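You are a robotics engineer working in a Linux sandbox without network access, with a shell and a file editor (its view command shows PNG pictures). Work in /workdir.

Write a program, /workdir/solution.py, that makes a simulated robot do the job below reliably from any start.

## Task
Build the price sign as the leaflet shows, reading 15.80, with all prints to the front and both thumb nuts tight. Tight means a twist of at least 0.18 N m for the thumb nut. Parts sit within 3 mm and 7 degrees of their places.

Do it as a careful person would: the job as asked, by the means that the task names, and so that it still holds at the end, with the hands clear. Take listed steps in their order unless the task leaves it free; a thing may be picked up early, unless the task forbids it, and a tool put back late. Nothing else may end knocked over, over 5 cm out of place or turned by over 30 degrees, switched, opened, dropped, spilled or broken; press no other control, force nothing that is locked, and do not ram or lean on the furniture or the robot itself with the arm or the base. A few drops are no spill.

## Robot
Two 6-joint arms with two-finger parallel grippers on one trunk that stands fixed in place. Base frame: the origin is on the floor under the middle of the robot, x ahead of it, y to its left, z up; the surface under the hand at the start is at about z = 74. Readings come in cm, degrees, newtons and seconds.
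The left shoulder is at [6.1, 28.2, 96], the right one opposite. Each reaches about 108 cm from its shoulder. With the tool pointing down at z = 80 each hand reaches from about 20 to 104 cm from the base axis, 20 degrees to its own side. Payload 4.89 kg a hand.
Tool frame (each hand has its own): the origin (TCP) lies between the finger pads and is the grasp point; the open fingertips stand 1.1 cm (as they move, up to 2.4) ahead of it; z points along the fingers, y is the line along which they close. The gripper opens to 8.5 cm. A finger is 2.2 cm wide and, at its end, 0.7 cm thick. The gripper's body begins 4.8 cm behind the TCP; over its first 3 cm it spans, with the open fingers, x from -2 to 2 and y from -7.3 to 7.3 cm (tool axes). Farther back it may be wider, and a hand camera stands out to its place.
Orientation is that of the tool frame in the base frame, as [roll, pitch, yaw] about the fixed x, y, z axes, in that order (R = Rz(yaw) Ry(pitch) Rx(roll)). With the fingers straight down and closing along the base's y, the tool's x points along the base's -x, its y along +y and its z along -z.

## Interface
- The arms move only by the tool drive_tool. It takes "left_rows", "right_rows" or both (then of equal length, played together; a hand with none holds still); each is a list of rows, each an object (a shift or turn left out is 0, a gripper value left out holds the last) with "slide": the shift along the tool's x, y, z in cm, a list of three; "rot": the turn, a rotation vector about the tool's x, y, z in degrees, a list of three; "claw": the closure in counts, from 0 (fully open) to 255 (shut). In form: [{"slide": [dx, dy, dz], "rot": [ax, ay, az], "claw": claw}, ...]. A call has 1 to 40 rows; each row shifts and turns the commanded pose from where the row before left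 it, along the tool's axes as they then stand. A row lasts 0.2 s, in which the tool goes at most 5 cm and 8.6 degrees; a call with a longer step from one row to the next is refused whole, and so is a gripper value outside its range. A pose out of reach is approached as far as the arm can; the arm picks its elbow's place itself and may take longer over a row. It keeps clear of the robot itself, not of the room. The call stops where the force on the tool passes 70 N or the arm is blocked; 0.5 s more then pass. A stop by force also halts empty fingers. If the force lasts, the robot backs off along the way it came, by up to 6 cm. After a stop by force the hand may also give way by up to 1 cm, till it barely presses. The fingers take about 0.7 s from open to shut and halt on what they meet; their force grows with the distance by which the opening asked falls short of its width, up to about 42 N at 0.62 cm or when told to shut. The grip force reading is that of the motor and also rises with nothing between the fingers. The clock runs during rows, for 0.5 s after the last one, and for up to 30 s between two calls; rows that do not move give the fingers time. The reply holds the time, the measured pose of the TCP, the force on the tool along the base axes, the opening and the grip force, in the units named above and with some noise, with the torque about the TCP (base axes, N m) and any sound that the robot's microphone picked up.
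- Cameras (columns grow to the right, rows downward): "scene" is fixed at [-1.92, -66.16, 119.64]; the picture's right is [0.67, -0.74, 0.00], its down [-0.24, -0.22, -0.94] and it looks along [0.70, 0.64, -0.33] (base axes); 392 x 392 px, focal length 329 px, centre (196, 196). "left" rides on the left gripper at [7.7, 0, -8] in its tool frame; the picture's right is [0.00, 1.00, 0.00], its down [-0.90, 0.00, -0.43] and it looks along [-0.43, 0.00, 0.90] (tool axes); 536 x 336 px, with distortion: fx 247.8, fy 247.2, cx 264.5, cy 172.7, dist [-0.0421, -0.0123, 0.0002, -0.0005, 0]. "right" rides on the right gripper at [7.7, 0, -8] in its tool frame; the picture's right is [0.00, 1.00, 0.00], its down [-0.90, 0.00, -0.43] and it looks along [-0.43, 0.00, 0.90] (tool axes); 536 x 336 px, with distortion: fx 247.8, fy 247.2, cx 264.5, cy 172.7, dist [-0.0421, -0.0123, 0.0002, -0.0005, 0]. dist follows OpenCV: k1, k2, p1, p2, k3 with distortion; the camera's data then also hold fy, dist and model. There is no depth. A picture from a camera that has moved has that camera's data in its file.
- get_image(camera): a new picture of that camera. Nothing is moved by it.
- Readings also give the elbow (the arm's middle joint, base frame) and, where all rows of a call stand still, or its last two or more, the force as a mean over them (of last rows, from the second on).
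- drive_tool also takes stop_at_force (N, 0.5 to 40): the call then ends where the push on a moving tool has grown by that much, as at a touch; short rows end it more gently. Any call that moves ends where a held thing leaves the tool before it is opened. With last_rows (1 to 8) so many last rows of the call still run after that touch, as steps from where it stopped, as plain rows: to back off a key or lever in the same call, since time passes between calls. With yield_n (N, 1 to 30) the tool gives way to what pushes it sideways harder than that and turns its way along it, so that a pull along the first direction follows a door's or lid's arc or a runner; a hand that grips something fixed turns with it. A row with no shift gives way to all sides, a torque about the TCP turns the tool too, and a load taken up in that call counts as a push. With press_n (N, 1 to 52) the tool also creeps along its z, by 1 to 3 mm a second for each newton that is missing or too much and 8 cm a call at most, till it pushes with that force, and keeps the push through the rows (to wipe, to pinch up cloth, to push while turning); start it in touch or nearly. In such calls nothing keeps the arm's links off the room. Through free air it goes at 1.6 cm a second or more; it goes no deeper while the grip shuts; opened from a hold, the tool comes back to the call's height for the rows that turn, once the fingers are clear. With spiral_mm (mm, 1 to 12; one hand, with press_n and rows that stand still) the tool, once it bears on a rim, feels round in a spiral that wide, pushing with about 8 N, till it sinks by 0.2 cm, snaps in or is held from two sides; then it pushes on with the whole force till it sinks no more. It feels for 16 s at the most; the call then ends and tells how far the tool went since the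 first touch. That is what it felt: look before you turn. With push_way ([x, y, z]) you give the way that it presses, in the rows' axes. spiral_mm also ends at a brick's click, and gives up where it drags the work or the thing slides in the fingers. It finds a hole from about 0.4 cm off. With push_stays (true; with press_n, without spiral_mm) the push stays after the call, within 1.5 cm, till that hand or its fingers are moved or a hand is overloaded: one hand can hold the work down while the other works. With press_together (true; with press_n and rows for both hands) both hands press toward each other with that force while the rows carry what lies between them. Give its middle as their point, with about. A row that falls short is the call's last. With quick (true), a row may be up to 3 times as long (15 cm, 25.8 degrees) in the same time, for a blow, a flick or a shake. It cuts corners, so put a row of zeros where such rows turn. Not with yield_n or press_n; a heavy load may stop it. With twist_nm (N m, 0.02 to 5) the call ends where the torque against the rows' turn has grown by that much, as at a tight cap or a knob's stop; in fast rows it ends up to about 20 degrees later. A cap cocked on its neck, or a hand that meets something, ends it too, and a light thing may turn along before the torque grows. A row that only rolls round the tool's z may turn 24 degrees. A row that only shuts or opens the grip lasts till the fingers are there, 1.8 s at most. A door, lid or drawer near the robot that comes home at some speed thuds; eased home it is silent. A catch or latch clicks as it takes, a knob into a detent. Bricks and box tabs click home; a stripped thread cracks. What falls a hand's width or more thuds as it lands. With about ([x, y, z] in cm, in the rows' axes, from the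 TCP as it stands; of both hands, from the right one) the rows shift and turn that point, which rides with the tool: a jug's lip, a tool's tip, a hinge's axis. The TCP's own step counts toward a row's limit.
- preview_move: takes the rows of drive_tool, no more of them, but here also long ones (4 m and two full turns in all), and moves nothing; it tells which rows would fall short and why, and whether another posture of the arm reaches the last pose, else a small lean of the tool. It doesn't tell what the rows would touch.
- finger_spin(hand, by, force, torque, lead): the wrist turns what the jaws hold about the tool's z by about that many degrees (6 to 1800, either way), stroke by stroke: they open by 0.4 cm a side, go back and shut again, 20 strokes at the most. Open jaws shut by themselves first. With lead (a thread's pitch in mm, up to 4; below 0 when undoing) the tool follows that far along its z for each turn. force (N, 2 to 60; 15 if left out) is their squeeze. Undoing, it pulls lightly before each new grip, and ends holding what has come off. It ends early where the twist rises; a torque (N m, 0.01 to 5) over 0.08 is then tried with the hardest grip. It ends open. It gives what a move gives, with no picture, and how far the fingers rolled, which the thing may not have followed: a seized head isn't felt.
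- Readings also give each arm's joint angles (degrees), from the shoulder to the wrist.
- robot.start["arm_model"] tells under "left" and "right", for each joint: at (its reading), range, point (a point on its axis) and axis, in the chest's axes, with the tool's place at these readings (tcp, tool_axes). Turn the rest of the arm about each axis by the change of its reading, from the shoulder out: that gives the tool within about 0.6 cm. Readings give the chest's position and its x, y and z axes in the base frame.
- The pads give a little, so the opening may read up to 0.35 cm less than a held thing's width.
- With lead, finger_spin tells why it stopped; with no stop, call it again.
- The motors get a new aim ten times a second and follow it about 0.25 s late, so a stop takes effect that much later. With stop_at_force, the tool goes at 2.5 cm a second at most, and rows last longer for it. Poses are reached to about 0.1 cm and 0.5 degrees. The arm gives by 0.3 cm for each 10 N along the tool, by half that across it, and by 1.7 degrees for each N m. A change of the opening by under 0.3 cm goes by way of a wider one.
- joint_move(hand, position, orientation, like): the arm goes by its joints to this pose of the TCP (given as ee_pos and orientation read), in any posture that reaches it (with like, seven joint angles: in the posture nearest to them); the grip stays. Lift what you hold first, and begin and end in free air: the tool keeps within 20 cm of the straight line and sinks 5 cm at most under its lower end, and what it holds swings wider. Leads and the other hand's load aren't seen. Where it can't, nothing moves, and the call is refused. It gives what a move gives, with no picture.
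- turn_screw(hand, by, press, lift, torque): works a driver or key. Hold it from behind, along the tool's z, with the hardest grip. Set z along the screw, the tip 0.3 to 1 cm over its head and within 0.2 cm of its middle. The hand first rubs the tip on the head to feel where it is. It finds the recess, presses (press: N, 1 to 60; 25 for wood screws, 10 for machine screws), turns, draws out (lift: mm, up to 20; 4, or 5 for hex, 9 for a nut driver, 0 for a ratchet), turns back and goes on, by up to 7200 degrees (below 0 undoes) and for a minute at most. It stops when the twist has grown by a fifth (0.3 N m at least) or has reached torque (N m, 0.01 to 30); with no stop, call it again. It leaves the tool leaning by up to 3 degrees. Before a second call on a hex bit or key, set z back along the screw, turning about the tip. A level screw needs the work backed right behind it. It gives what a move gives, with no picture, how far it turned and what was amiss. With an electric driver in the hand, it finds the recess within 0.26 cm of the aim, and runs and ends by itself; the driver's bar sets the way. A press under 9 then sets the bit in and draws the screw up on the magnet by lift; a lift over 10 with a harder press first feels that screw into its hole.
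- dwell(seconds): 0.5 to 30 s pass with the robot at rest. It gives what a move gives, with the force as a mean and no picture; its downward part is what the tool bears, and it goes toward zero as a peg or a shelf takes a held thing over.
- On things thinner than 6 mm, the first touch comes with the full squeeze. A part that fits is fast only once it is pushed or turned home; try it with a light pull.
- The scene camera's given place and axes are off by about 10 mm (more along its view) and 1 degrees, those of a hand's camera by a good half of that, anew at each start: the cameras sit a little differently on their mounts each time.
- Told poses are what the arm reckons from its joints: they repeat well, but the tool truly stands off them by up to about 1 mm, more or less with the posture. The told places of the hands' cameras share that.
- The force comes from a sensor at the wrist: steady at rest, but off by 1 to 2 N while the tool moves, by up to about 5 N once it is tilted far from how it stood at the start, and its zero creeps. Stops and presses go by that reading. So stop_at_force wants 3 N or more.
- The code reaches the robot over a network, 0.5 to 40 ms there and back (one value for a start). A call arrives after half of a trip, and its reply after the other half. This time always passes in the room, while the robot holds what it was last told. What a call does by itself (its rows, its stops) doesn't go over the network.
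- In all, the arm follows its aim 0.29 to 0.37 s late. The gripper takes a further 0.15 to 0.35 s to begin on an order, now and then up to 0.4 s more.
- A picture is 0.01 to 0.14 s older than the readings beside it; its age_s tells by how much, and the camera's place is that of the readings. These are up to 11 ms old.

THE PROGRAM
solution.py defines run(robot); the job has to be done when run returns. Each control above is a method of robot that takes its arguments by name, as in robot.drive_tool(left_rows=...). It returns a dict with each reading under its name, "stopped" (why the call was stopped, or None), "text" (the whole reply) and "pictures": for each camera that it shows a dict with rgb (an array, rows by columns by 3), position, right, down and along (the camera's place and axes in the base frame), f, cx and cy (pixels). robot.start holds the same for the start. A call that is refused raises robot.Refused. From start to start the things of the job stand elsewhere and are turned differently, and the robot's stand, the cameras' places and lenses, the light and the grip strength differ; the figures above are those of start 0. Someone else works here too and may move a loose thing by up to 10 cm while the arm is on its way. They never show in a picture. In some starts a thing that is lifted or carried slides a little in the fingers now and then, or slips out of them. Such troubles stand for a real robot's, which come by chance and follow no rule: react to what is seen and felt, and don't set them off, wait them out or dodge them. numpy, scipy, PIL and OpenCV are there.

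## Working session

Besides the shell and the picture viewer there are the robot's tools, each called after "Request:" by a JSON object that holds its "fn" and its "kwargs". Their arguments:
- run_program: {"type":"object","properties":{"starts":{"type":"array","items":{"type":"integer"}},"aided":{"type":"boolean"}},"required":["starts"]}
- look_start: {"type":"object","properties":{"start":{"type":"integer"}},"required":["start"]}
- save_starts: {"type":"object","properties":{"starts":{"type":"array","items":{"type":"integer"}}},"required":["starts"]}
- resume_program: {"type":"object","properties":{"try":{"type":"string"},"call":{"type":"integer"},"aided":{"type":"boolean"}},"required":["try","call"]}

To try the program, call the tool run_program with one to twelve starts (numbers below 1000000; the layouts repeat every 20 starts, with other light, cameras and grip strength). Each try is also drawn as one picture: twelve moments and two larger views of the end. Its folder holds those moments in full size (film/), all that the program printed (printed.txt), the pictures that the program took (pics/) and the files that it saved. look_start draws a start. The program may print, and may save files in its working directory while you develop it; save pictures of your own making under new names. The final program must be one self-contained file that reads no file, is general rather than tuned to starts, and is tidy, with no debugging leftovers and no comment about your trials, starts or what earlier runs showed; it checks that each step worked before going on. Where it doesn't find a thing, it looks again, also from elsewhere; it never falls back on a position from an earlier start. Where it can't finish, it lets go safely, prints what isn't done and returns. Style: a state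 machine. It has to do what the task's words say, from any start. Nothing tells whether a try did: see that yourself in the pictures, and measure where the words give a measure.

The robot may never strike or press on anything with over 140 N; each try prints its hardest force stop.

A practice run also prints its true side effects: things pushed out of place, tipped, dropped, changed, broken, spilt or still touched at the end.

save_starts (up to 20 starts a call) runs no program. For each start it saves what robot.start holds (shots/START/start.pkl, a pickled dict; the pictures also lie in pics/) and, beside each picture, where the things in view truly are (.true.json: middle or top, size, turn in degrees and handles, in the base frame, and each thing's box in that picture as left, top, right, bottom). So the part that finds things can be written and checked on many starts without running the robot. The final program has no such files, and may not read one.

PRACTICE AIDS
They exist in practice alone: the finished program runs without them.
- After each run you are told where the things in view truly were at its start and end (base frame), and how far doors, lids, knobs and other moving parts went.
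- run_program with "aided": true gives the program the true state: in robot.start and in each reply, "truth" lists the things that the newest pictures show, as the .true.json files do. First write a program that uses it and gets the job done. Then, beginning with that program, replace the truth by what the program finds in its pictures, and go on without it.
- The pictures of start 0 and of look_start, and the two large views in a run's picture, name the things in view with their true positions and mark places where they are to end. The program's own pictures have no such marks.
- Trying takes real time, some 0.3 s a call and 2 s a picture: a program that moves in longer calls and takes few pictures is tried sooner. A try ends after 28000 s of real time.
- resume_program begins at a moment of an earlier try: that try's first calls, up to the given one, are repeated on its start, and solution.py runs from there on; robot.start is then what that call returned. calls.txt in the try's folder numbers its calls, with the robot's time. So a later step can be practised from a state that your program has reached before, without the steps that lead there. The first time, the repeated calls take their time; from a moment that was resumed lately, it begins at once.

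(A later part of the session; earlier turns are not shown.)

```bash
cd /workdir; cat src/a_geom.py src/b_vision.py src/c_fit.py src/d_parts.py
```

```text
import numpy as np
import cv2
from scipy.spatial.transform import Rotation


# ---------------------------------------------------------------- frames (cm, degrees)

def frame(pos=(0, 0, 0), rot=None):
    T = np.eye(4)
    T[:3, 3] = pos
    if rot is not None:
        T[:3, :3] = rot
    return T


def shift(x=0.0, y=0.0, z=0.0):
    return frame((x, y, z))


def turn(axis, deg):
    return frame(rot=Rotation.from_euler(axis, deg, degrees=True).as_matrix())


def planar(x, y, z, yaw):
    return shift(x, y, z) @ turn('z', yaw)


def inv(T):
    R = T[:3, :3].T
    return frame(-R @ T[:3, 3], R)


def apply(T, points):
    return np.asarray(points, float) @ T[:3, :3].T + T[:3, 3]


def step_frame(v):
    """The frame for a six-vector: shift, then rotation vector in radians."""
    return frame(v[:3], Rotation.from_rotvec(v[3:]).as_matrix())


def frame_step(T):
    return np.r_[T[:3, 3], Rotation.from_matrix(T[:3, :3]).as_rotvec()]


def yaw_of(T):
    return float(np.degrees(np.arctan2(T[1, 0], T[0, 0])))


def tilt_of(T):
    return float(np.degrees(np.arccos(np.clip(T[2, 2], -1, 1))))


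def wrap(deg, period=360.0):
    return (deg + period / 2) % period - period / 2


def gap(A, B):
    """Distance and angle between two frames."""
    v = frame_step(inv(A) @ B)
    return float(np.linalg.norm(v[:3])), float(np.degrees(np.linalg.norm(v[3:])))


def spread(x, y, z, rx, ry, rz):
    return np.r_[x, y, z, np.radians([rx, ry, rz])]


DOWN = frame(rot=np.diag([-1.0, 1.0, -1.0]))


# ---------------------------------------------------------------- shapes and pictures

COLOURS = {
    'table': (150, 143, 130), 'orange': (205, 100, 25), 'black': (52, 54, 58),
    'yellow': (175, 165, 30), 'red': (170, 30, 30), 'white': (195, 195, 195),
    'wood': (145, 115, 72), 'teal': (25, 70, 70), 'steel': (175, 180, 192),
    'pad': (100, 102, 110), 'rubber': (42, 40, 38), 'hole': (20, 14, 10), 'unknown': (0, 0, 0),
}
MATERIALS = list(COLOURS)
PALETTE = np.array([COLOURS[m] for m in MATERIALS], float)
TABLE, UNKNOWN = MATERIALS.index('table'), MATERIALS.index('unknown')


class Solid:
    """A box, or a cylinder about its z, in the frame of a part."""

    def __init__(self, material, pose, half, is_round=False):
        self.material, self.pose = MATERIALS.index(material), pose
        self.half, self.is_round = np.asarray(half, float), is_round


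def box(material, xs, ys, zs, pose=np.eye(4)):
    ends = np.sort(np.array([xs, ys, zs], float), axis=1)
    return Solid(material, pose @ frame(ends.mean(1)), (ends[:, 1] - ends[:, 0]) / 2)


def rod(material, x, y, radius, zs):
    return Solid(material, shift(x, y, np.mean(zs)), (radius, radius, abs(zs[1] - zs[0]) / 2), True)


def both(size, middle=0.0):
    return middle - size / 2, middle + size / 2


def outline(solid, eye, spacing):
    """Points along the edges of a solid, and their directions, in the solid's own frame."""
    h, points, ways = solid.half, [], []

    def along(length):
        n = max(1, int(2 * length / spacing))
        return ((np.arange(n) + 0.5) / n * 2 - 1) * length

    if solid.is_round:
        n = max(12, int(2 * np.pi * h[0] / spacing))
        a = np.arange(n) * 2 * np.pi / n
        for z in (-h[2], h[2]):
            points.append(np.c_[h[0] * np.cos(a), h[0] * np.sin(a), np.full(n, z)])
            ways.append(np.c_[-np.sin(a), np.cos(a), np.zeros(n)])
        reach = np.hypot(eye[0], eye[1])
        if reach > h[0] and h[2] > 0.1:
            for side in (-1, 1):
                b = np.arctan2(eye[1], eye[0]) + side * np.arccos(h[0] / reach)
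                z = along(h[2])
                points.append(np.c_[np.tile([h[0] * np.cos(b), h[0] * np.sin(b)], (len(z), 1)), z])
                ways.append(np.tile([0.0, 0.0, 1.0], (len(z), 1)))
    else:
        for k in range(3):
            i, j = (k + 1) % 3, (k + 2) % 3
            t = along(h[k])
            for si in (-1, 1):
                for sj in (-1, 1):
                    if h[k] > 0.08 and (si * eye[i] > h[i] or sj * eye[j] > h[j]):
                        p = np.empty((len(t), 3))
                        p[:, k], p[:, i], p[:, j] = t, si * h[i], sj * h[j]
                        points.append(p)
                        ways.append(np.tile(np.eye(3)[k], (len(t), 1)))
    if not points:
        return np.empty((0, 3)), np.empty((0, 3))
    return np.vstack(points), np.vstack(ways)


def cast(eye, rays, placed):
    """For each ray the depth, material and face normal of the first of the (pose, solid) pairs met."""
    depth = np.full(len(rays), np.inf)
    material = np.full(len(rays), TABLE)
    normal = np.tile([0.0, 0.0, 1.0], (len(rays), 1))
    lengths = (rays ** 2).sum(1)
    for pose, solid in placed:
        T, h = pose @ solid.pose, solid.half
        to = T[:3, 3] - eye
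        near = np.flatnonzero(to @ to - (rays @ to) ** 2 / lengths <= h @ h)
        if not len(near):
            continue
        o, d = -to @ T[:3, :3], rays[near] @ T[:3, :3]
        d[np.abs(d) < 1e-9] = 1e-9
        enter, leave = (-np.sign(d) * h - o) / d, (np.sign(d) * h - o) / d
        if solid.is_round:
            a, b = (d[:, :2] ** 2).sum(1), d[:, :2] @ o[:2]
            disc = b * b - a * (o[:2] @ o[:2] - h[0] ** 2)
            root = np.sqrt(np.maximum(disc, 0))
            enter[:, 0] = enter[:, 1] = np.where(disc > 0, (-b - root) / a, np.inf)
            leave[:, 0] = leave[:, 1] = (-b + root) / a
        t, axis = enter.max(1), enter.argmax(1)
        hit = (t < leave.min(1)) & (t > 0) & (t < depth[near])
        axis, rows = axis[hit], near[hit]
        depth[rows], material[rows] = t[hit], solid.material
        normal[rows] = -np.sign(d[hit, axis])[:, None] * T[:3, :3].T[axis]
    return depth, material, normal


class Camera:
    """The lens of a hand camera, and its mount as far as it is known."""

    def __init__(self, picture, mount):
        self.focal = np.array([picture['f'], picture.get('fy', picture['f'])], float)
        self.centre = np.array([picture['cx'], picture['cy']], float) - 0.5
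        self.dist = np.array(picture.get('dist', np.zeros(5)), float)
        self.size = np.array(picture['rgb'].shape[1::-1])
        self.mount = mount

    def bend(self, p):
        k1, k2, p1, p2, k3 = self.dist
        x, y = p[..., 0], p[..., 1]
        r2 = np.minimum(x * x + y * y, 2.5)
        gain = 1 + r2 * (k1 + r2 * (k2 + r2 * k3))
        return np.stack([x * gain + 2 * p1 * x * y + p2 * (r2 + 2 * x * x),
                         y * gain + p1 * (r2 + 2 * y * y) + 2 * p2 * x * y], -1)

    def pixels(self, points):
        z = np.maximum(points[..., 2:], 1e-3)
        return np.clip(self.bend(points[..., :2] / z), -50, 50) * self.focal + self.centre

    def rays(self, pixels):
        seen = (np.asarray(pixels, float) - self.centre) / self.focal
        p = seen.copy()
        for _ in range(8):
            p += seen - self.bend(p)
        return np.concatenate([p, np.ones_like(p[..., :1])], -1)

    def inside(self, pixels, margin=0.0):
        return ((pixels >= margin) & (pixels <= self.size - 1 - margin)).all(-1)


class View:
    """One picture with the pose of the tool that took it and what that tool hides."""

    def __init__(self, camera, rgb, tool, fingers):
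        self.camera, self.tool, self.fingers = camera, tool, fingers
        self.rgb = np.asarray(rgb, np.float32)
        self.slip = np.eye(4)

    @property
    def pose(self):
        return self.tool @ self.slip @ self.camera.mount

    def pixels(self, points):
        return self.camera.pixels(apply(inv(self.pose), points))

    def rays(self, pixels):
        return self.camera.rays(pixels) @ self.pose[:3, :3].T

    def on_level(self, pixels, z):
        eye, rays = self.pose[:3, 3], self.rays(pixels)
        return eye + rays * ((z - eye[2]) / np.minimum(rays[..., 2:], -1e-3))

    def sample(self, pixels, image=None):
        image = self.rgb if image is None else image
        flat = np.asarray(pixels, np.float32).reshape(-1, 2)
        grid = np.zeros((len(flat) // 1024 + 1, 1024, 2), np.float32)
        grid.reshape(-1, 2)[:len(flat)] = flat
        out = cv2.remap(image, grid, None, cv2.INTER_LINEAR, borderMode=cv2.BORDER_REPLICATE)
        return out.reshape((-1,) + image.shape[2:])[:len(flat)].reshape(np.shape(pixels)[:-1] + image.shape[2:])


# ---------------------------------------------------------------- fitting shapes to edges

class Body:
    """A rigid thing: its solids and its pose, in the room or (when held) in the tool."""

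    def __init__(self, solids, pose, held=False):
        self.solids, self.pose, self.held = solids, pose, held

    def place(self, view):
        return view.tool @ view.slip @ self.pose if self.held else self.pose


class Edges:
    """The edges that a body should show in a view, and where the picture has them."""

    def __init__(self, view, body, others, spacing=4.0, clear=2.2):
        self.view, self.body = view, body
        pose, eye = body.place(view), view.pose[:3, 3]
        points, ways, owner = [np.empty((0, 3))], [np.empty((0, 3))], [np.empty(0, int)]
        for k, solid in enumerate(body.solids):
            if solid.material != UNKNOWN:
                local = apply(inv(pose @ solid.pose), eye)
                p, w = outline(solid, local, spacing * np.linalg.norm(local) / view.camera.focal[0])
                points.append(apply(solid.pose, p))
                ways.append(w @ solid.pose[:3, :3].T)
                owner.append(np.full(len(p), k))
        self.points, self.ways, self.owner = np.vstack(points), np.vstack(ways), np.concatenate(owner)
        self.contrast = np.zeros((len(self.points), 3))
        self.sides = np.zeros((len(self.points), 2), int)
        at, across = self.project()
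        depth = apply(inv(view.pose) @ pose, self.points)[:, 2]
        keep = view.camera.inside(at, 4) & (depth > 2)
        self.select(keep)
        at, across, depth = at[keep], across[keep], depth[keep]
        placed = [(b.place(view), s) for b in [body] + list(others) for s in b.solids]
        placed += [(view.tool @ view.slip, s) for s in view.fingers]
        probes = at[:, None] + across[:, None] * np.array([-clear, -0.1, 0.1, clear])[:, None]
        far, material, normal = cast(eye, view.rays(probes.reshape(-1, 2)), placed)
        far, material, normal = far.reshape(-1, 4), material.reshape(-1, 4), normal.reshape(-1, 4, 3)
        self.sides = material[:, 1:3]
        self.contrast = edge_contrast(material[:, 1], normal[:, 1], material[:, 2], normal[:, 2])
        plain = [(material[:, i] == material[:, j]) & ((normal[:, i] * normal[:, j]).sum(1) > 0.9)
                 for i, j in ((0, 1), (2, 3))]
        visible = np.abs(far[:, 1:3].min(1) - depth) < 0.1
        self.select(plain[0] & plain[1] & visible & (material != UNKNOWN).all(1) & self.contrast.any(1))
        self.found = np.zeros((len(self.points), 2))
        self.across = np.zeros((len(self.points), 2))
        self.strength = np.zeros(len(self.points))

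    def select(self, keep):
        for name in ('points', 'ways', 'owner', 'contrast', 'sides'):
            setattr(self, name, getattr(self, name)[keep])

    def project(self):
        T = inv(self.view.pose) @ self.body.place(self.view)
        at = self.view.camera.pixels(apply(T, self.points))
        way = self.view.camera.pixels(apply(T, self.points + 0.01 * self.ways)) - at
        way /= np.linalg.norm(way, axis=1, keepdims=True) + 1e-12
        return at, np.c_[-way[:, 1], way[:, 0]]

    def search(self, reach):
        """Look across each edge, reach pixels either way, for the step in colour."""
        if not len(self.points):
            return
        at, self.across = self.project()
        way = np.c_[self.across[:, 1], -self.across[:, 0]]
        t = np.arange(-reach - 1.5, reach + 1.6, 0.5)
        line = at[:, None] + t[:, None] * self.across[:, None]
        rgb = sum(self.view.sample(line + s * way[:, None]) for s in (-1.2, 0.0, 1.2)) / 3
        level = np.einsum('ntc,nc->nt', rgb, self.contrast)
        slope = level[:, 4:] + level[:, 3:-1] - level[:, 1:-3] - level[:, :-4]
        t = t[2:-2]
        peaks = (slope[:, 1:-1] >= slope[:, :-2]) & (slope[:, 1:-1] > slope[:, 2:])
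        score = np.where(peaks, slope[:, 1:-1], 0) / (1 + (t[1:-1] / reach) ** 2)
        k, n = score.argmax(1) + 1, np.arange(len(at))
        a, b, c = slope[n, k - 1], slope[n, k], slope[n, k + 1]
        offset = t[k] + 0.25 * np.clip((a - c) / np.minimum(a - 2 * b + c, -1e-6), -1, 1)
        self.found = at + offset[:, None] * self.across
        self.strength = np.where(score.max(1) > 0, np.clip((b - 6) / 24, 0, 1), 0)

    def misses(self):
        T = inv(self.view.pose) @ self.body.place(self.view)
        return ((self.view.camera.pixels(apply(T, self.points)) - self.found) * self.across).sum(1)

    def slopes(self, G):
        """How the misses change as the edges take a step in the frame G (given in the camera's frame)."""
        X = apply(inv(self.view.pose) @ self.body.place(self.view), self.points)
        camera = self.view.camera
        g = np.stack([((camera.pixels(X + 1e-3 * e) - camera.pixels(X)) * self.across).sum(1) * 1e3
                      for e in np.eye(3)], 1) @ G[:3, :3]
        return np.c_[g, np.cross(apply(inv(G), X), g)]


def edge_contrast(first, first_normal, second, second_normal):
    """The unit colour direction that rises from the first face to the second (zero: no useful edge)."""
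    def colour(material, normal):
        return PALETTE[material] * np.where(normal[:, 2:] > 0.7, 1.0, 0.65)

    a, b = colour(first, first_normal), colour(second, second_normal)
    step = b - a
    ground = PALETTE[TABLE] / np.linalg.norm(PALETTE[TABLE])
    hue = step - (step @ ground)[:, None] * ground
    shadow_proof = ((first == TABLE) | (second == TABLE)) & (np.linalg.norm(hue, axis=1) > 22)
    step = np.where(shadow_proof[:, None], hue, step)
    size = np.linalg.norm(step, axis=1, keepdims=True)
    return np.where(size > 22, step / np.maximum(size, 1e-6), 0.0)


class Fit:
    """Least squares on edges. free maps each body to the spread allowed about its present pose;
    mount and slip do the same for the cameras' mounts and for the told pose of each view."""

    def __init__(self, views, free, others=(), mount=None, slip=None, reaches=(6, 3, 2), spacing=4.0):
        self.unknowns = [(body, 'pose', s) for body, s in free.items()]
        if mount is not None:
            self.unknowns += [(c, 'mount', mount) for c in {id(v.camera): v.camera for v in views}.values()]
        if slip is not None:
            self.unknowns += [(v, 'slip', slip) for v in views]
        self.priors = [getattr(thing, name) for thing, name, _ in self.unknowns]
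        self.edges, self.covariance = [], None
        for reach in reaches:
            self.edges = [Edges(v, b, [o for o in list(free) + list(others) if o is not b], spacing)
                          for v in views for b in free]
            for e in self.edges:
                e.search(reach)
            for scale in (0.6, 0.35, 0.25):
                self.improve(max(0.35, reach * scale))

    def improve(self, scale):
        n = 6 * len(self.unknowns)
        H, g = np.zeros((n, n)), np.zeros(n)
        for k, (thing, name, allowed) in enumerate(self.unknowns):
            rows = np.arange(6 * k, 6 * k + 6)
            H[rows, rows] = 1 / allowed ** 2
            g[rows] = frame_step(inv(self.priors[k]) @ getattr(thing, name)) / allowed ** 2
        for e in self.edges:
            if not len(e.points):
                continue
            miss, J = e.misses(), np.zeros((len(e.points), n))
            for k, (thing, _, _) in enumerate(self.unknowns):
                if thing is e.body:
                    J[:, 6 * k:6 * k + 6] = e.slopes(inv(e.view.pose) @ e.body.place(e.view))
                elif thing is e.view.camera:
                    J[:, 6 * k:6 * k + 6] = -e.slopes(np.eye(4))
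                elif thing is e.view and not e.body.held:
                    J[:, 6 * k:6 * k + 6] = -e.slopes(inv(e.view.camera.mount))
            weight = e.strength / (1 + (miss / scale) ** 2) ** 2 / 0.6 ** 2
            H += J.T @ (J * weight[:, None])
            g += J.T @ (miss * weight)
        self.covariance = np.linalg.inv(H)
        step = -self.covariance @ g
        for k, (thing, name, _) in enumerate(self.unknowns):
            setattr(thing, name, getattr(thing, name) @ step_frame(step[6 * k:6 * k + 6]))

    def support(self, body, view=None):
        """How many of the body's edge points are confirmed, and what share of the expected ones that is."""
        good = [(np.abs(e.misses()) < 0.8) & (e.strength > 0.15) for e in self.edges
                if e.body is body and view in (None, e.view)]
        good = np.concatenate(good)
        return int(good.sum()), float(good.mean()) if len(good) else 0.0

    def doubt(self, body):
        k = [thing for thing, _, _ in self.unknowns].index(body)
        return np.sqrt(np.diag(self.covariance)[6 * k:6 * k + 6])


# ---------------------------------------------------------------- the kit
# Every part has its origin in the middle of its foot, x along the sign in the way of reading,
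# y to the back and z up. A post's groove lies on its +x side.

TABLE_HEIGHT = 74.0
PLATE, POCKET_RIM, SOCKET_RIM, POST_X = 1.6, 2.8, 4.4, 13.3
TILE_HEIGHT, POST_HEIGHT, STUD_HEIGHT = 7.0, 16.0, 18.4
RACK_FLOOR, RACK_RIM = 0.8, 2.0
RACK_SLOTS = (-9.9, -3.3, 3.3, 9.9)
POCKETS = {'1': -9.87, '5': -5.77, '.': -2.57, '8': 0.63, '0': 4.73, 'unit': 9.23}
TILE_WIDTHS = {'.': 1.6, 'unit': 4.2}


def base_solids():
    solids = [box('orange', both(30.28), both(8.9), (0.35, 1.46)),
              box('white', both(10.05), both(1.25, -3.4), (1.63, 1.65)),
              box('black', both(23.4), both(1.48), (PLATE, 2.73)),
              box('unknown', both(23.8), both(0.8), (2.6, 2.74))]
    for x in (-POST_X, POST_X):
        solids += [box('black', both(2.87, x), both(2.87), (PLATE, 4.35)),
                   box('unknown', both(2.2, x), both(2.2), (4.2, 4.36))]
    return solids


def tile_solids(name):
    width = TILE_WIDTHS.get(name, 3.4)
    solids = [box('red' if name == 'unit' else 'yellow', both(width - 0.04), both(0.79), (0.02, 6.97))]
    return solids + [box('unknown', both(width - 0.9), (-0.41, -0.39), (1.3, 6.3))]


def post_solids():
    return [box('steel', (-1, 0.4), both(2), (0, 15.97)), box('steel', (0.4, 1), both(2), (0, 7)),
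            box('steel', (0.4, 1), (-1, -0.53), (7, 15.97)), box('steel', (0.4, 1), (0.53, 1), (7, 15.97)),
            box('unknown', (0.4, 0.98), both(1.06), (7, 15.4)), rod('unknown', 0, 0, 0.33, (15.97, STUD_HEIGHT))]


def bar_solids():
    return [box('black', both(24.36), both(1.78), (0.06, 1.34)), box('black', both(25.55), both(0.37), (0.1, 1.35))]


def board_solids():
    return [box('white', both(25.55), both(0.41), (0, 7.18)), box('teal', both(24.3), (-0.215, -0.2), (0.25, 6.98)),
            box('unknown', both(23), (-0.225, -0.2), (0.8, 6.3))]


def rail_solids():
    return [box('orange', both(29.17), both(2.39), (0.04, 1.18)), box('black', both(3.08), both(1.07), (1.18, 2.57)),
            box('unknown', both(2.4), both(0.5), (2.5, 2.58))] + \
           [rod('hole', x, 0, 0.36, (1.17, 1.19)) for x in (-POST_X, POST_X)]


def nut_solids():
    return [rod('black', 0, 0, 1.28, (0.6, 1.52)), rod('black', 0, 0, 0.93, (0, 0.6)),
            rod('hole', 0, 0, 0.3, (1.58, 1.6))]


def star_solids():
    return [box('red', both(5.03), both(0.38), both(5.03), shift(z=5.2) @ turn('y', 45 + 30 * k)) for k in range(3)] + \
           [box('red', both(2.37), both(0.38), (0, 3)), box('unknown', both(4.4), (-0.2, -0.18), (4, 6.4))]


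def rack_solids(length, slot):
    return [box('wood', both(length - 0.05), (s * slot / 2, s * 2.2), (0.6, 1.95)) for s in (-1, 1)] + \
           [box('unknown', both(length - 0.1), both(4.3), (0, 0.6))]


def post_holder_solids():
    return [box('wood', both(11.97), both(5.98), (0, 0.74))] + \
           [box('wood', both(3.7, x), both(3.7), (0.74, 2.97)) for x in (-3.5, 3.5)]


def finger_tip(opening):
    """How far the fingertips stand ahead of the grasp point."""
    return 2.4 - 1.3 * (max(opening, 0.0) / 8.5) ** 2.5


def finger_solids(opening):
    tip, y, solids = finger_tip(opening), opening / 2, []
    for s in (-1, 1):
        solids += [box('unknown', both(2.3), (s * (y - 0.03), s * (y + 0.78)), (tip - 4, tip + 0.05)),
                   box('unknown', both(1.9), (s * (y + 0.7), s * (y + 1.5)), (tip - 5, tip - 0.7)),
                   box('unknown', both(4.2), (s * (y + 0.1), s * (y + 2.4)), (-9, tip - 3.2)),
                   box('unknown', both(3.2), (s * y, s * max(y + 5.0, 6.6)), (-9, tip - 3.7))]
    return solids
```

```bash
cd /workdir; cat src/e_arm.py src/f_map.py
```

```text
# ---------------------------------------------------------------- arms

ROOM = 1.5


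class Trouble(Exception):
    """A step did not go as planned."""


def say(*words):
    print(*words, flush=True)


class Chain:
    """The joints of one arm."""

    def __init__(self, model, chest):
        self.used = [k for k, axis in enumerate(model['axis']) if any(axis)]
        self.rest, self.range = (np.array(model[key], float)[self.used] for key in ('at', 'range'))
        self.points = apply(chest, np.array(model['point'])[self.used])
        self.axes = np.array(model['axis'], float)[self.used] @ chest[:3, :3].T
        self.axes /= np.linalg.norm(self.axes, axis=1, keepdims=True)
        self.tool = chest @ frame(model['tcp'], Rotation.from_matrix(np.array(model['tool_axes']).T).as_matrix())
        self.range[:, 0] += 3
        self.range[:, 1] -= 3
        self.range[2, 0] += 9

    def forward(self, joints):
        turns = Rotation.from_rotvec(self.axes * np.radians(joints - self.rest)[:, None]).as_matrix()
        R, t = np.eye(3), np.zeros(3)
        points, axes = np.empty((6, 3)), np.empty((6, 3))
        for k in range(6):
            points[k], axes[k] = R @ self.points[k] + t, R @ self.axes[k]
            R = R @ turns[k]
            t = points[k] - R @ self.points[k]
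        return frame(t, R) @ self.tool, points, axes

    def solve(self, goal, joints):
        """The joints next to the given ones that reach the goal, and their places; None if there are none."""
        for _ in range(25):
            T, points, axes = self.forward(joints)
            error = np.r_[goal[:3, 3] - T[:3, 3], 20 * cv2.Rodrigues(goal[:3, :3] @ T[:3, :3].T)[0].ravel()]
            if np.abs(error).max() < 0.05:
                inside = (joints > self.range[:, 0]).all() and (joints < self.range[:, 1]).all()
                return (joints, points) if inside else None
            J = np.r_[np.cross(axes, T[:3, 3] - points).T, 20 * axes.T]
            step = np.degrees(np.linalg.solve(J.T @ J + 0.5 * np.eye(6), J.T @ error))
            joints = joints + step * min(1.0, 25 / np.abs(step).max())
        return None


def hand_balls(opening):
    """The hand, its camera and its wrist as balls (x, y, z, radius) in the tool frame."""
    tip, y = finger_tip(opening), opening / 2
    half = [(x, y + 0.35, tip - z, 0.38) for x in (-0.75, 0.75) for z in (0.38, 1.2, 2.1, 3.0)]
    half += [(0, y + 0.6, tip - z, 0.85) for z in (1.6, 2.8)]
    half += [(x, y + 1.1, tip - 4.4, 1.1) for x in (-1, 1)]
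    half += [(0, min(y + 2.8, 5.8), tip - 5.8, 1.6), (0, 5.2, -7.8, 2.0), (0, 2.8, -6.9, 2.0)]
    balls = half + [(x, -y, z, r) for x, y, z, r in half]
    balls += [(0, 0, -z, 4.1) for z in (11.7, 14.5, 17.5, 20.5)]
    return np.array(balls + [(0, 0, -6.9, 2.0), (8.1, 0, -9.0, 2.4), (5, 0, -11, 1.6)])


def bounds(solids):
    """The lowest and the highest corner of a box round the solids."""
    signs = np.array([(x, y, z) for x in (-1, 1) for y in (-1, 1) for z in (-1, 1)])
    corners = np.vstack([apply(s.pose, signs * s.half) for s in solids])
    return corners.min(0), corners.max(0)


def body_balls(body):
    low, high = bounds(body.solids)
    grid = np.meshgrid(*(np.linspace(a + 0.15, b - 0.15, max(2, int((b - a) / 1.2) + 1)) for a, b in zip(low, high)))
    points = apply(body.pose, np.stack(grid, -1).reshape(-1, 3))
    return np.c_[points, np.full(len(points), 0.15)]


class Obstacles:
    """Boxes to keep clear of, and the table."""

    def __init__(self, bodies, floor):
        boxes = [(b.pose, *bounds(b.solids)) for b in bodies]
        frames = np.array([inv(T @ frame((low + high) / 2)) for T, low, high in boxes]).reshape(-1, 4, 4)
        self.turns, self.shifts = frames[:, :3, :3].transpose(0, 2, 1), frames[:, None, :3, 3]
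        self.halves = np.array([(high - low) / 2 for _, low, high in boxes]).reshape(-1, 1, 3)
        self.floor = floor

    def clearance(self, balls):
        outside = np.abs(balls[:, :3] @ self.turns + self.shifts) - self.halves
        distance = np.linalg.norm(np.maximum(outside, 0), axis=2) + np.minimum(outside.max(2), 0)
        return (distance.min(0, initial=99.0) - balls[:, 3]).min()

    def height(self, balls):
        return (balls[:, 2] - balls[:, 3]).min() - self.floor


def between(A, B, count):
    """count poses from A to B, without A."""
    spin = Rotation.from_matrix(A[:3, :3].T @ B[:3, :3]).as_rotvec()
    return [frame(A[:3, 3] + (B[:3, 3] - A[:3, 3]) * k / count,
                  A[:3, :3] @ Rotation.from_rotvec(spin * k / count).as_matrix()) for k in range(1, count + 1)]


def line(A, B, stride=3.5, swing=8.0):
    distance, angle = gap(A, B)
    return between(A, B, max(1, int(np.ceil(max(distance / stride, angle / swing) - 1e-6))))


def heading(T):
    """The turn of a hand about the vertical; 0 has its camera toward the robot."""
    return float(np.degrees(np.arctan2(-T[0, 1], T[1, 1])))


def sweep(A, B, about):
    """Poses from A to B on a straight line, turning by the given angle about the vertical."""
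    lean = frame(rot=(turn('z', -about) @ B)[:3, :3], pos=B[:3, 3])
    distance, angle = gap(A, lean)
    count = max(1, int(np.ceil(max(distance / 3.5, (angle + abs(about)) / 8.0))))
    return [frame(T[:3, 3], turn('z', about * (k + 1) / count)[:3, :3] @ T[:3, :3])
            for k, T in enumerate(between(A, lean, count))]


class Arm:
    """One arm with its hand and camera."""

    def __init__(self, robot, side):
        self.robot, self.side = robot, side
        start = robot.start
        self.chain = Chain(start['arm_model'][side], frame(start['chest position'], np.array(start['chest axes']).T))
        self.read(start)
        self.aim = self.pose
        self.load = None
        self.floor = TABLE_HEIGHT
        picture = robot.get_image(camera=side)['pictures'][side]
        axes = Rotation.from_matrix(np.column_stack([picture[k] for k in ('right', 'down', 'along')])).as_matrix()
        self.camera = Camera(picture, inv(self.pose) @ frame(picture['position'], axes))

    def read(self, reply):
        def value(name):
            return np.array(reply[f'{self.side}_{name}'], float)

        self.pose = frame(value('ee_pos'), Rotation.from_euler('xyz', value('orientation'), degrees=True).as_matrix())
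        self.opening, self.squeeze = float(value('opening')), float(value('gripper_force'))
        self.force, self.torque = value('ft_force'), value('torque')
        self.joints = value('joint angles')[self.chain.used]
        self.stopped, self.text = reply['stopped'], reply['text']

    def look(self):
        rgb = self.robot.get_image(camera=self.side)['pictures'][self.side]['rgb']
        return View(self.camera, rgb, self.pose, finger_solids(self.opening))

    def drive(self, rows, **options):
        self.read(self.robot.drive_tool(**{f'{self.side}_rows': rows}, **options))
        if self.stopped:
            self.aim = self.pose

    def follow(self, path, **options):
        """Go through the poses, one a row. False if something stopped the arm."""
        for first in range(0, len(path), 40):
            rows = []
            for T in path[first:first + 40]:
                step = frame_step(inv(self.aim) @ T)
                rows.append({'slide': step[:3].tolist(), 'rot': np.degrees(step[3:]).tolist()})
                self.aim = T
            self.drive(rows, **options)
            if self.stopped:
                return False
            distance, angle = gap(self.aim, self.pose)
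            if distance > 1.0 or angle > 3.0:
                self.aim, self.stopped = self.pose, 'the arm fell short'
                return False
        return True

    def slide(self, goal, stride=3.5, **options):
        return self.follow(line(self.aim, goal, stride), **options)

    def feel(self, goal, force=6.0, stride=0.1):
        """Creep to the goal. False if the hand met something on the way."""
        return self.slide(goal, stride, stop_at_force=force)

    def rest(self):
        self.drive([{}, {}, {}])

    def settle(self, goal, point=(0, 0, 0), within=0.03):
        """Work against the joints' friction till the point (tool frame) is at its goal, seen from above."""
        for attempt in range(8):
            miss = apply(goal, point) - apply(self.pose, point)
            spin = Rotation.from_matrix(goal[:3, :3] @ self.pose[:3, :3].T).as_rotvec()
            square = np.degrees(np.abs(spin)).max() < 0.25 + 0.03 * attempt
            if square and np.hypot(*miss[:2]) < within * (1 + 0.1 * attempt) and abs(miss[2]) < 0.12:
                break
            gain = 1.0 if np.linalg.norm(miss) > 0.15 else 0.7
            centre = frame(apply(self.aim, point))
            nudge = step_frame(np.r_[gain * miss, (0.0 if square else gain) * spin])
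            if not self.slide(centre @ nudge @ inv(centre) @ self.aim, 1.0):
                raise Trouble(f'the {self.side} arm was stopped: {self.stopped}')

    def open(self, width=8.5):
        self.drive([{'claw': int(np.clip(round((8.53 - width) / 0.0334), 0, 255))}])

    def shut(self):
        self.drive([{'claw': 255}])

    def balls(self, T, joint_places, opening=None, load=None):
        balls = hand_balls(self.opening if opening is None else opening)
        if load is not None:
            balls = np.vstack([balls, load])
        elbow, wrist, cross = joint_places[2:5]
        links = [(*(wrist + (elbow - wrist) * k / 5), 5.0 if k < 5 else 7.5) for k in range(6)]
        links += [(*p, 4.8) for p in (cross, (cross + wrist) / 2, apply(T, (0, 0, -24.2)))]
        return np.vstack([np.c_[apply(T, balls[:, :3]), balls[:, 3]], links])

    def reach(self, goal):
        """The joints and their places at the goal; None if it is out of reach."""
        joints = self.joints.copy()
        bearing = np.degrees(np.arctan2(*(goal[:2, 3] - self.chain.points[0, :2])[::-1]))
        pan = bearing * self.chain.axes[0, 2]
        roll = wrap(pan - heading(goal) * self.chain.axes[0, 2])
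        joints[[0, 1, 2, 3, 4, 5]] = pan, 15, 90, 105, 90, np.clip(roll, -150, 150)
        for extra in (0, -360, 360):
            found = self.chain.solve(goal, joints + [0, 0, 0, 0, 0, extra])
            if found is not None or abs(roll) < 130:
                break
        return found

    def room(self, path, obstacles, joints, enough=-99.0, opening=None):
        """The least clearance along the path, and the joints at its end; (-99, None) if it can't be followed."""
        load = None if self.load is None else body_balls(self.load)
        least = 99.0
        for T in path:
            found = self.chain.solve(T, joints)
            if found is None:
                return -99.0, None
            joints = found[0]
            balls = self.balls(T, found[1], opening, load)
            least = min(least, obstacles.clearance(balls), obstacles.height(balls) + 1.0)
            if least < enough:
                break
        return least, joints

    def route(self, goal, obstacles):
        """A path to the goal: up, across (round things, if need be) and down. None if there is none."""
        there = self.reach(goal)
        if there is None:
            return None
        start = self.aim
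        about = wrap(heading(goal) - heading(start))
        wanted = ((there[0][0] - self.joints[0]) - (there[0][5] - self.joints[5])) * self.chain.axes[0, 2]
        about += 360 * round((wanted - about) / 360)
        first = min(ROOM, self.room([start], obstacles, self.joints)[0] - 0.15)
        last = min(ROOM, self.room([goal], obstacles, there[0])[0] - 0.15)
        if last < 0:
            return None
        span = goal[:2, 3] - start[:2, 3]
        aside = np.array([-span[1], span[0]]) / max(np.linalg.norm(span), 1e-6)
        lowest = min(start[2, 3], goal[2, 3])
        options = [(rise, cap, bow) for rise in (0, 3, 6, 9, 12, 16, 20, 25, 31) for cap in (99, 9, 3)
                   for bow in (0, -7, 7, -14, 14) if cap == 99 or cap < rise]
        for rise, cap, bow in sorted(options, key=lambda o: o[0] + 1.5 * abs(o[2]) + 6 * (o[1] < 99)):
            high, over = (shift(z=np.clip(lowest + rise - T[2, 3], 0, cap)) @ T for T in (start, goal))
            across = sweep(high, over, about)
            if bow or cap < 99:
                half = (len(across) + 1) // 2
                middle = shift(*(aside * bow), max(0, lowest + rise - across[half - 1][2, 3])) @ across[half - 1]
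                part = about * half / len(across)
                across = sweep(high, middle, part) + sweep(middle, over, about - part)
            legs = [(line(start, high), first), (across, ROOM), (line(over, goal), last)]
            joints, path, previous = self.joints, [], start
            for leg, enough in legs:
                fine = [T for A, B in zip([previous] + leg, leg) for T in line(A, B, 1.8, 8.5)]
                least, joints = self.room(fine, obstacles, joints, enough)
                if least < enough:
                    break
                if max(gap(previous, leg[-1])) > 1e-3:
                    path += leg + [leg[-1]]
                previous = leg[-1]
            else:
                return path or [goal]
        return None

    def travel(self, goal, obstacles):
        path = self.route(goal, obstacles)
        if path is None:
            raise Trouble(f'the {self.side} arm has no free way to {np.round(goal[:3, 3], 1)}')
        if not self.follow(path):
            raise Trouble(f'the {self.side} arm was stopped: {self.stopped}')

    def facing(self, target, yaw, distance, lean=0.0, above=8.0):
        """The tool pose from which the camera sees the target at that distance, a little above the picture's middle."""
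        R = turn('z', yaw) @ turn('y', lean) @ DOWN
        ray = np.array([0, -np.sin(np.radians(above)), np.cos(np.radians(above))])
        return frame(np.asarray(target) - apply(R @ self.camera.mount, ray * distance), R[:3, :3])


# ---------------------------------------------------------------- finding things on the table

def open_sight(view):
    """1 where the picture shows the room, 0 where it shows the hand itself."""
    width, height = view.camera.size
    grid = np.stack(np.meshgrid(np.arange(2, width, 4), np.arange(2, height, 4)), -1)
    depth = cast(view.pose[:3, 3], view.rays(grid.reshape(-1, 2)), [(view.tool, s) for s in view.fingers])[0]
    free = cv2.erode(np.isinf(depth).reshape(grid.shape[:2]).astype(np.uint8), np.ones((3, 3)))
    return cv2.resize(free, (width, height), interpolation=cv2.INTER_NEAREST).astype(np.float32)


def ramp(value, low, high):
    return np.clip((value - low) / (high - low), 0, 1)


def tints(rgb):
    """How much each pixel, balanced on the table's colour, looks like each of the kit's colours (0 to 1)."""
    r, g, b = np.moveaxis(rgb, -1, 0)
    total = r + g + b + 20
    warm, ruddy = (r - b) / total - 0.045, (r - g) / total - 0.016
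    depth, hue = np.hypot(warm, ruddy), np.degrees(np.arctan2(ruddy, warm))

    def around(middle, width):
        return ramp(np.abs(hue - middle), width + 5, width)

    yellow, red = ramp(depth, 0.08, 0.22) * around(-2, 12), ramp(depth, 0.12, 0.35) * around(52, 11)
    plain = ramp(depth, 0.2, 0.11)
    return {'orange': ramp(depth, 0.2, 0.4) * around(31, 6), 'yellow': yellow, 'red': red,
            'print': np.maximum(ramp(depth, 0.15, 0.3) * around(25, 38) * (1 - around(28, 4)), yellow),
            'wood': ramp(depth, 0.04, 0.11) * ramp(depth, 0.36, 0.28) * around(22, 9),
            'teal': ramp(-ruddy, 0.04, 0.12), 'cool': ramp(-warm, 0.015, 0.04), 'plain': plain,
            'dark': ramp(total, 370, 250) * plain * ramp(-warm, 0.0, 0.03)}


def table_colour(views):
    """The colour that the table has in these views."""
    return np.median(np.vstack([v.sample(pixels)[v.camera.inside(pixels) & (v.sample(pixels, open_sight(v)) > 0.9)]
                                for v in views for pixels in [v.pixels(TABLE_SPOTS)]]), 0)


TABLE_SPOTS = np.array([(x, y, TABLE_HEIGHT) for x in range(30, 80, 2) for y in range(-50, 52, 2)], float)


class Patch:
    """A rectangle at height z that should have a tint, which a ring round it (from that far out) should lack."""

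    def __init__(self, tint, z, xs, ys, ring=0.5):
        self.tint, self.z, self.xs, self.ys, self.ring = tint, z, xs, ys, ring

    def kernel(self, yaw, cell):
        reach = np.hypot(np.abs(self.xs).max(), np.abs(self.ys).max()) + (self.ring or 0) + 2
        ticks = np.arange(-int(reach / cell), int(reach / cell) + 1) * cell
        c, s = np.cos(np.radians(yaw)), np.sin(np.radians(yaw))
        x, y = c * ticks + s * ticks[:, None], c * ticks[:, None] - s * ticks
        outside = np.maximum(np.maximum(self.xs[0] - x, x - self.xs[1]), np.maximum(self.ys[0] - y, y - self.ys[1]))
        inner = ramp(outside, cell / 2, -cell / 2)
        if self.ring is None:
            return (inner / inner.sum()).astype(np.float32)
        ring = ramp(np.abs(outside - self.ring - 0.6), 0.6 + cell / 2, 0.6 - cell / 2)
        return (inner / inner.sum() - ring / ring.sum()).astype(np.float32)


class Map:
    """What several views show of a stretch of the table, laid out as seen from above."""

    def __init__(self, views, xs, ys, cell=0.4):
        self.views, self.cell = views, cell
        self.xs, self.ys = np.arange(*xs, cell), np.arange(*ys, cell)
        self.sights = [open_sight(v) for v in views]
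        self.tints = [tints(cv2.GaussianBlur(v.rgb, (0, 0), 0.8)) for v in views]
        self.levels = {}

    def layer(self, tint, z):
        """The mean of a tint over the level z above the table; masked where no view shows it."""
        if z not in self.levels:
            x, y = np.meshgrid(self.xs, self.ys)
            points = np.stack([x, y, np.full_like(x, TABLE_HEIGHT + z)], -1)
            self.levels[z] = []
            for view, sight in zip(self.views, self.sights):
                pixels = view.pixels(points).astype(np.float32)
                nearness = (40 / np.linalg.norm(points - view.pose[:3, 3], axis=2)) ** 2
                self.levels[z].append((pixels, cv2.remap(sight, pixels, None, cv2.INTER_NEAREST) * nearness))
        total = sum(cv2.remap(image[tint], pixels, None, cv2.INTER_LINEAR) * weight
                    for image, (pixels, weight) in zip(self.tints, self.levels[z]))
        weights = sum(weight for _, weight in self.levels[z])
        return np.ma.array(total / np.maximum(weights, 1e-3), np.float32, mask=weights < 1e-3)

    def search(self, patches, yaws, count=1, apart=5.0, allowed=None):
        """The best places for a pattern of patches, as (score, pose on the table)."""
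        layers = [self.layer(p.tint, p.z).filled(0) for p in patches]
        best, turned = np.full(layers[0].shape, -1.0), np.zeros(layers[0].shape)
        for yaw in yaws:
            scores = [cv2.filter2D(layer, -1, p.kernel(yaw, self.cell), borderType=cv2.BORDER_CONSTANT)
                      for p, layer in zip(patches, layers)]
            score = np.prod(np.maximum(scores, 0.02), 0) ** (1 / len(patches))
            turned[score > best] = yaw
            best = np.maximum(best, score)
        x, y = np.meshgrid(self.xs, self.ys)
        if allowed is not None:
            best[~allowed(x, y)] = -1
        found = []
        for _ in range(count):
            k = np.unravel_index(best.argmax(), best.shape)
            found.append((float(best[k]), planar(x[k], y[k], TABLE_HEIGHT, turned[k])))
            best[np.hypot(x - x[k], y - y[k]) < apart] = -1
        return found


def table_edges(views):
    """Where the table ends at the back (x) and on the left (y); far away if no edge shows."""
    area = Map(views, (30, 135), (25, 90))
    cool = area.layer('cool', 0.0)

    def edge(values, places):
        profile = np.ma.median(values, axis=1)
        steps = np.convolve(np.ma.diff(profile).filled(0), np.ones(5), 'same')
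        return places[steps.argmax()] if steps.max() > 0.25 else 150.0

    left = edge(cool[:, area.xs < 95], area.ys)
    return edge(cool[area.ys < left - 2].T, area.xs), left


HALF_TURN, FULL_TURN = range(-180, 0, 3), range(-180, 180, 3)
PATTERNS = {
    'base': ([Patch('orange', 1.5, both(30.3), both(8.9)), Patch('plain', 1.5, both(10), both(1.1, -3.4), None)], FULL_TURN),
    'rail': ([Patch('orange', 1.2, both(29.2), both(2.4))], HALF_TURN),
    'bar': ([Patch('dark', 1.2, both(24.4), both(1.8)), Patch('plain', 1.2, both(24.4), both(6), None)], HALF_TURN),
    'nut': ([Patch('dark', 1.2, both(2.1), both(2.1)), Patch('plain', 1.2, both(6), both(6), None)], (0,)),
    'tiles': ([Patch('wood', 2.0, both(26), both(4.4))] +
              [Patch('print', 6.0, both(2.6, x), both(0.8), None) for x in RACK_SLOTS], HALF_TURN),
    'star': ([Patch('wood', 2.0, both(9), both(4.4)), Patch('red', 6.0, both(6), both(0.6), None)], HALF_TURN),
    'board': ([Patch('wood', 2.0, both(24), both(4.4)), Patch('teal', 6.0, both(24), both(0.6), None)], HALF_TURN),
    'posts': ([Patch('wood', 0.8, both(12), both(6))], HALF_TURN),
    'leaflet': ([Patch('cool', 0.3, both(42), (0, 4), 0.3)], range(-114, -65, 3)),
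}
```

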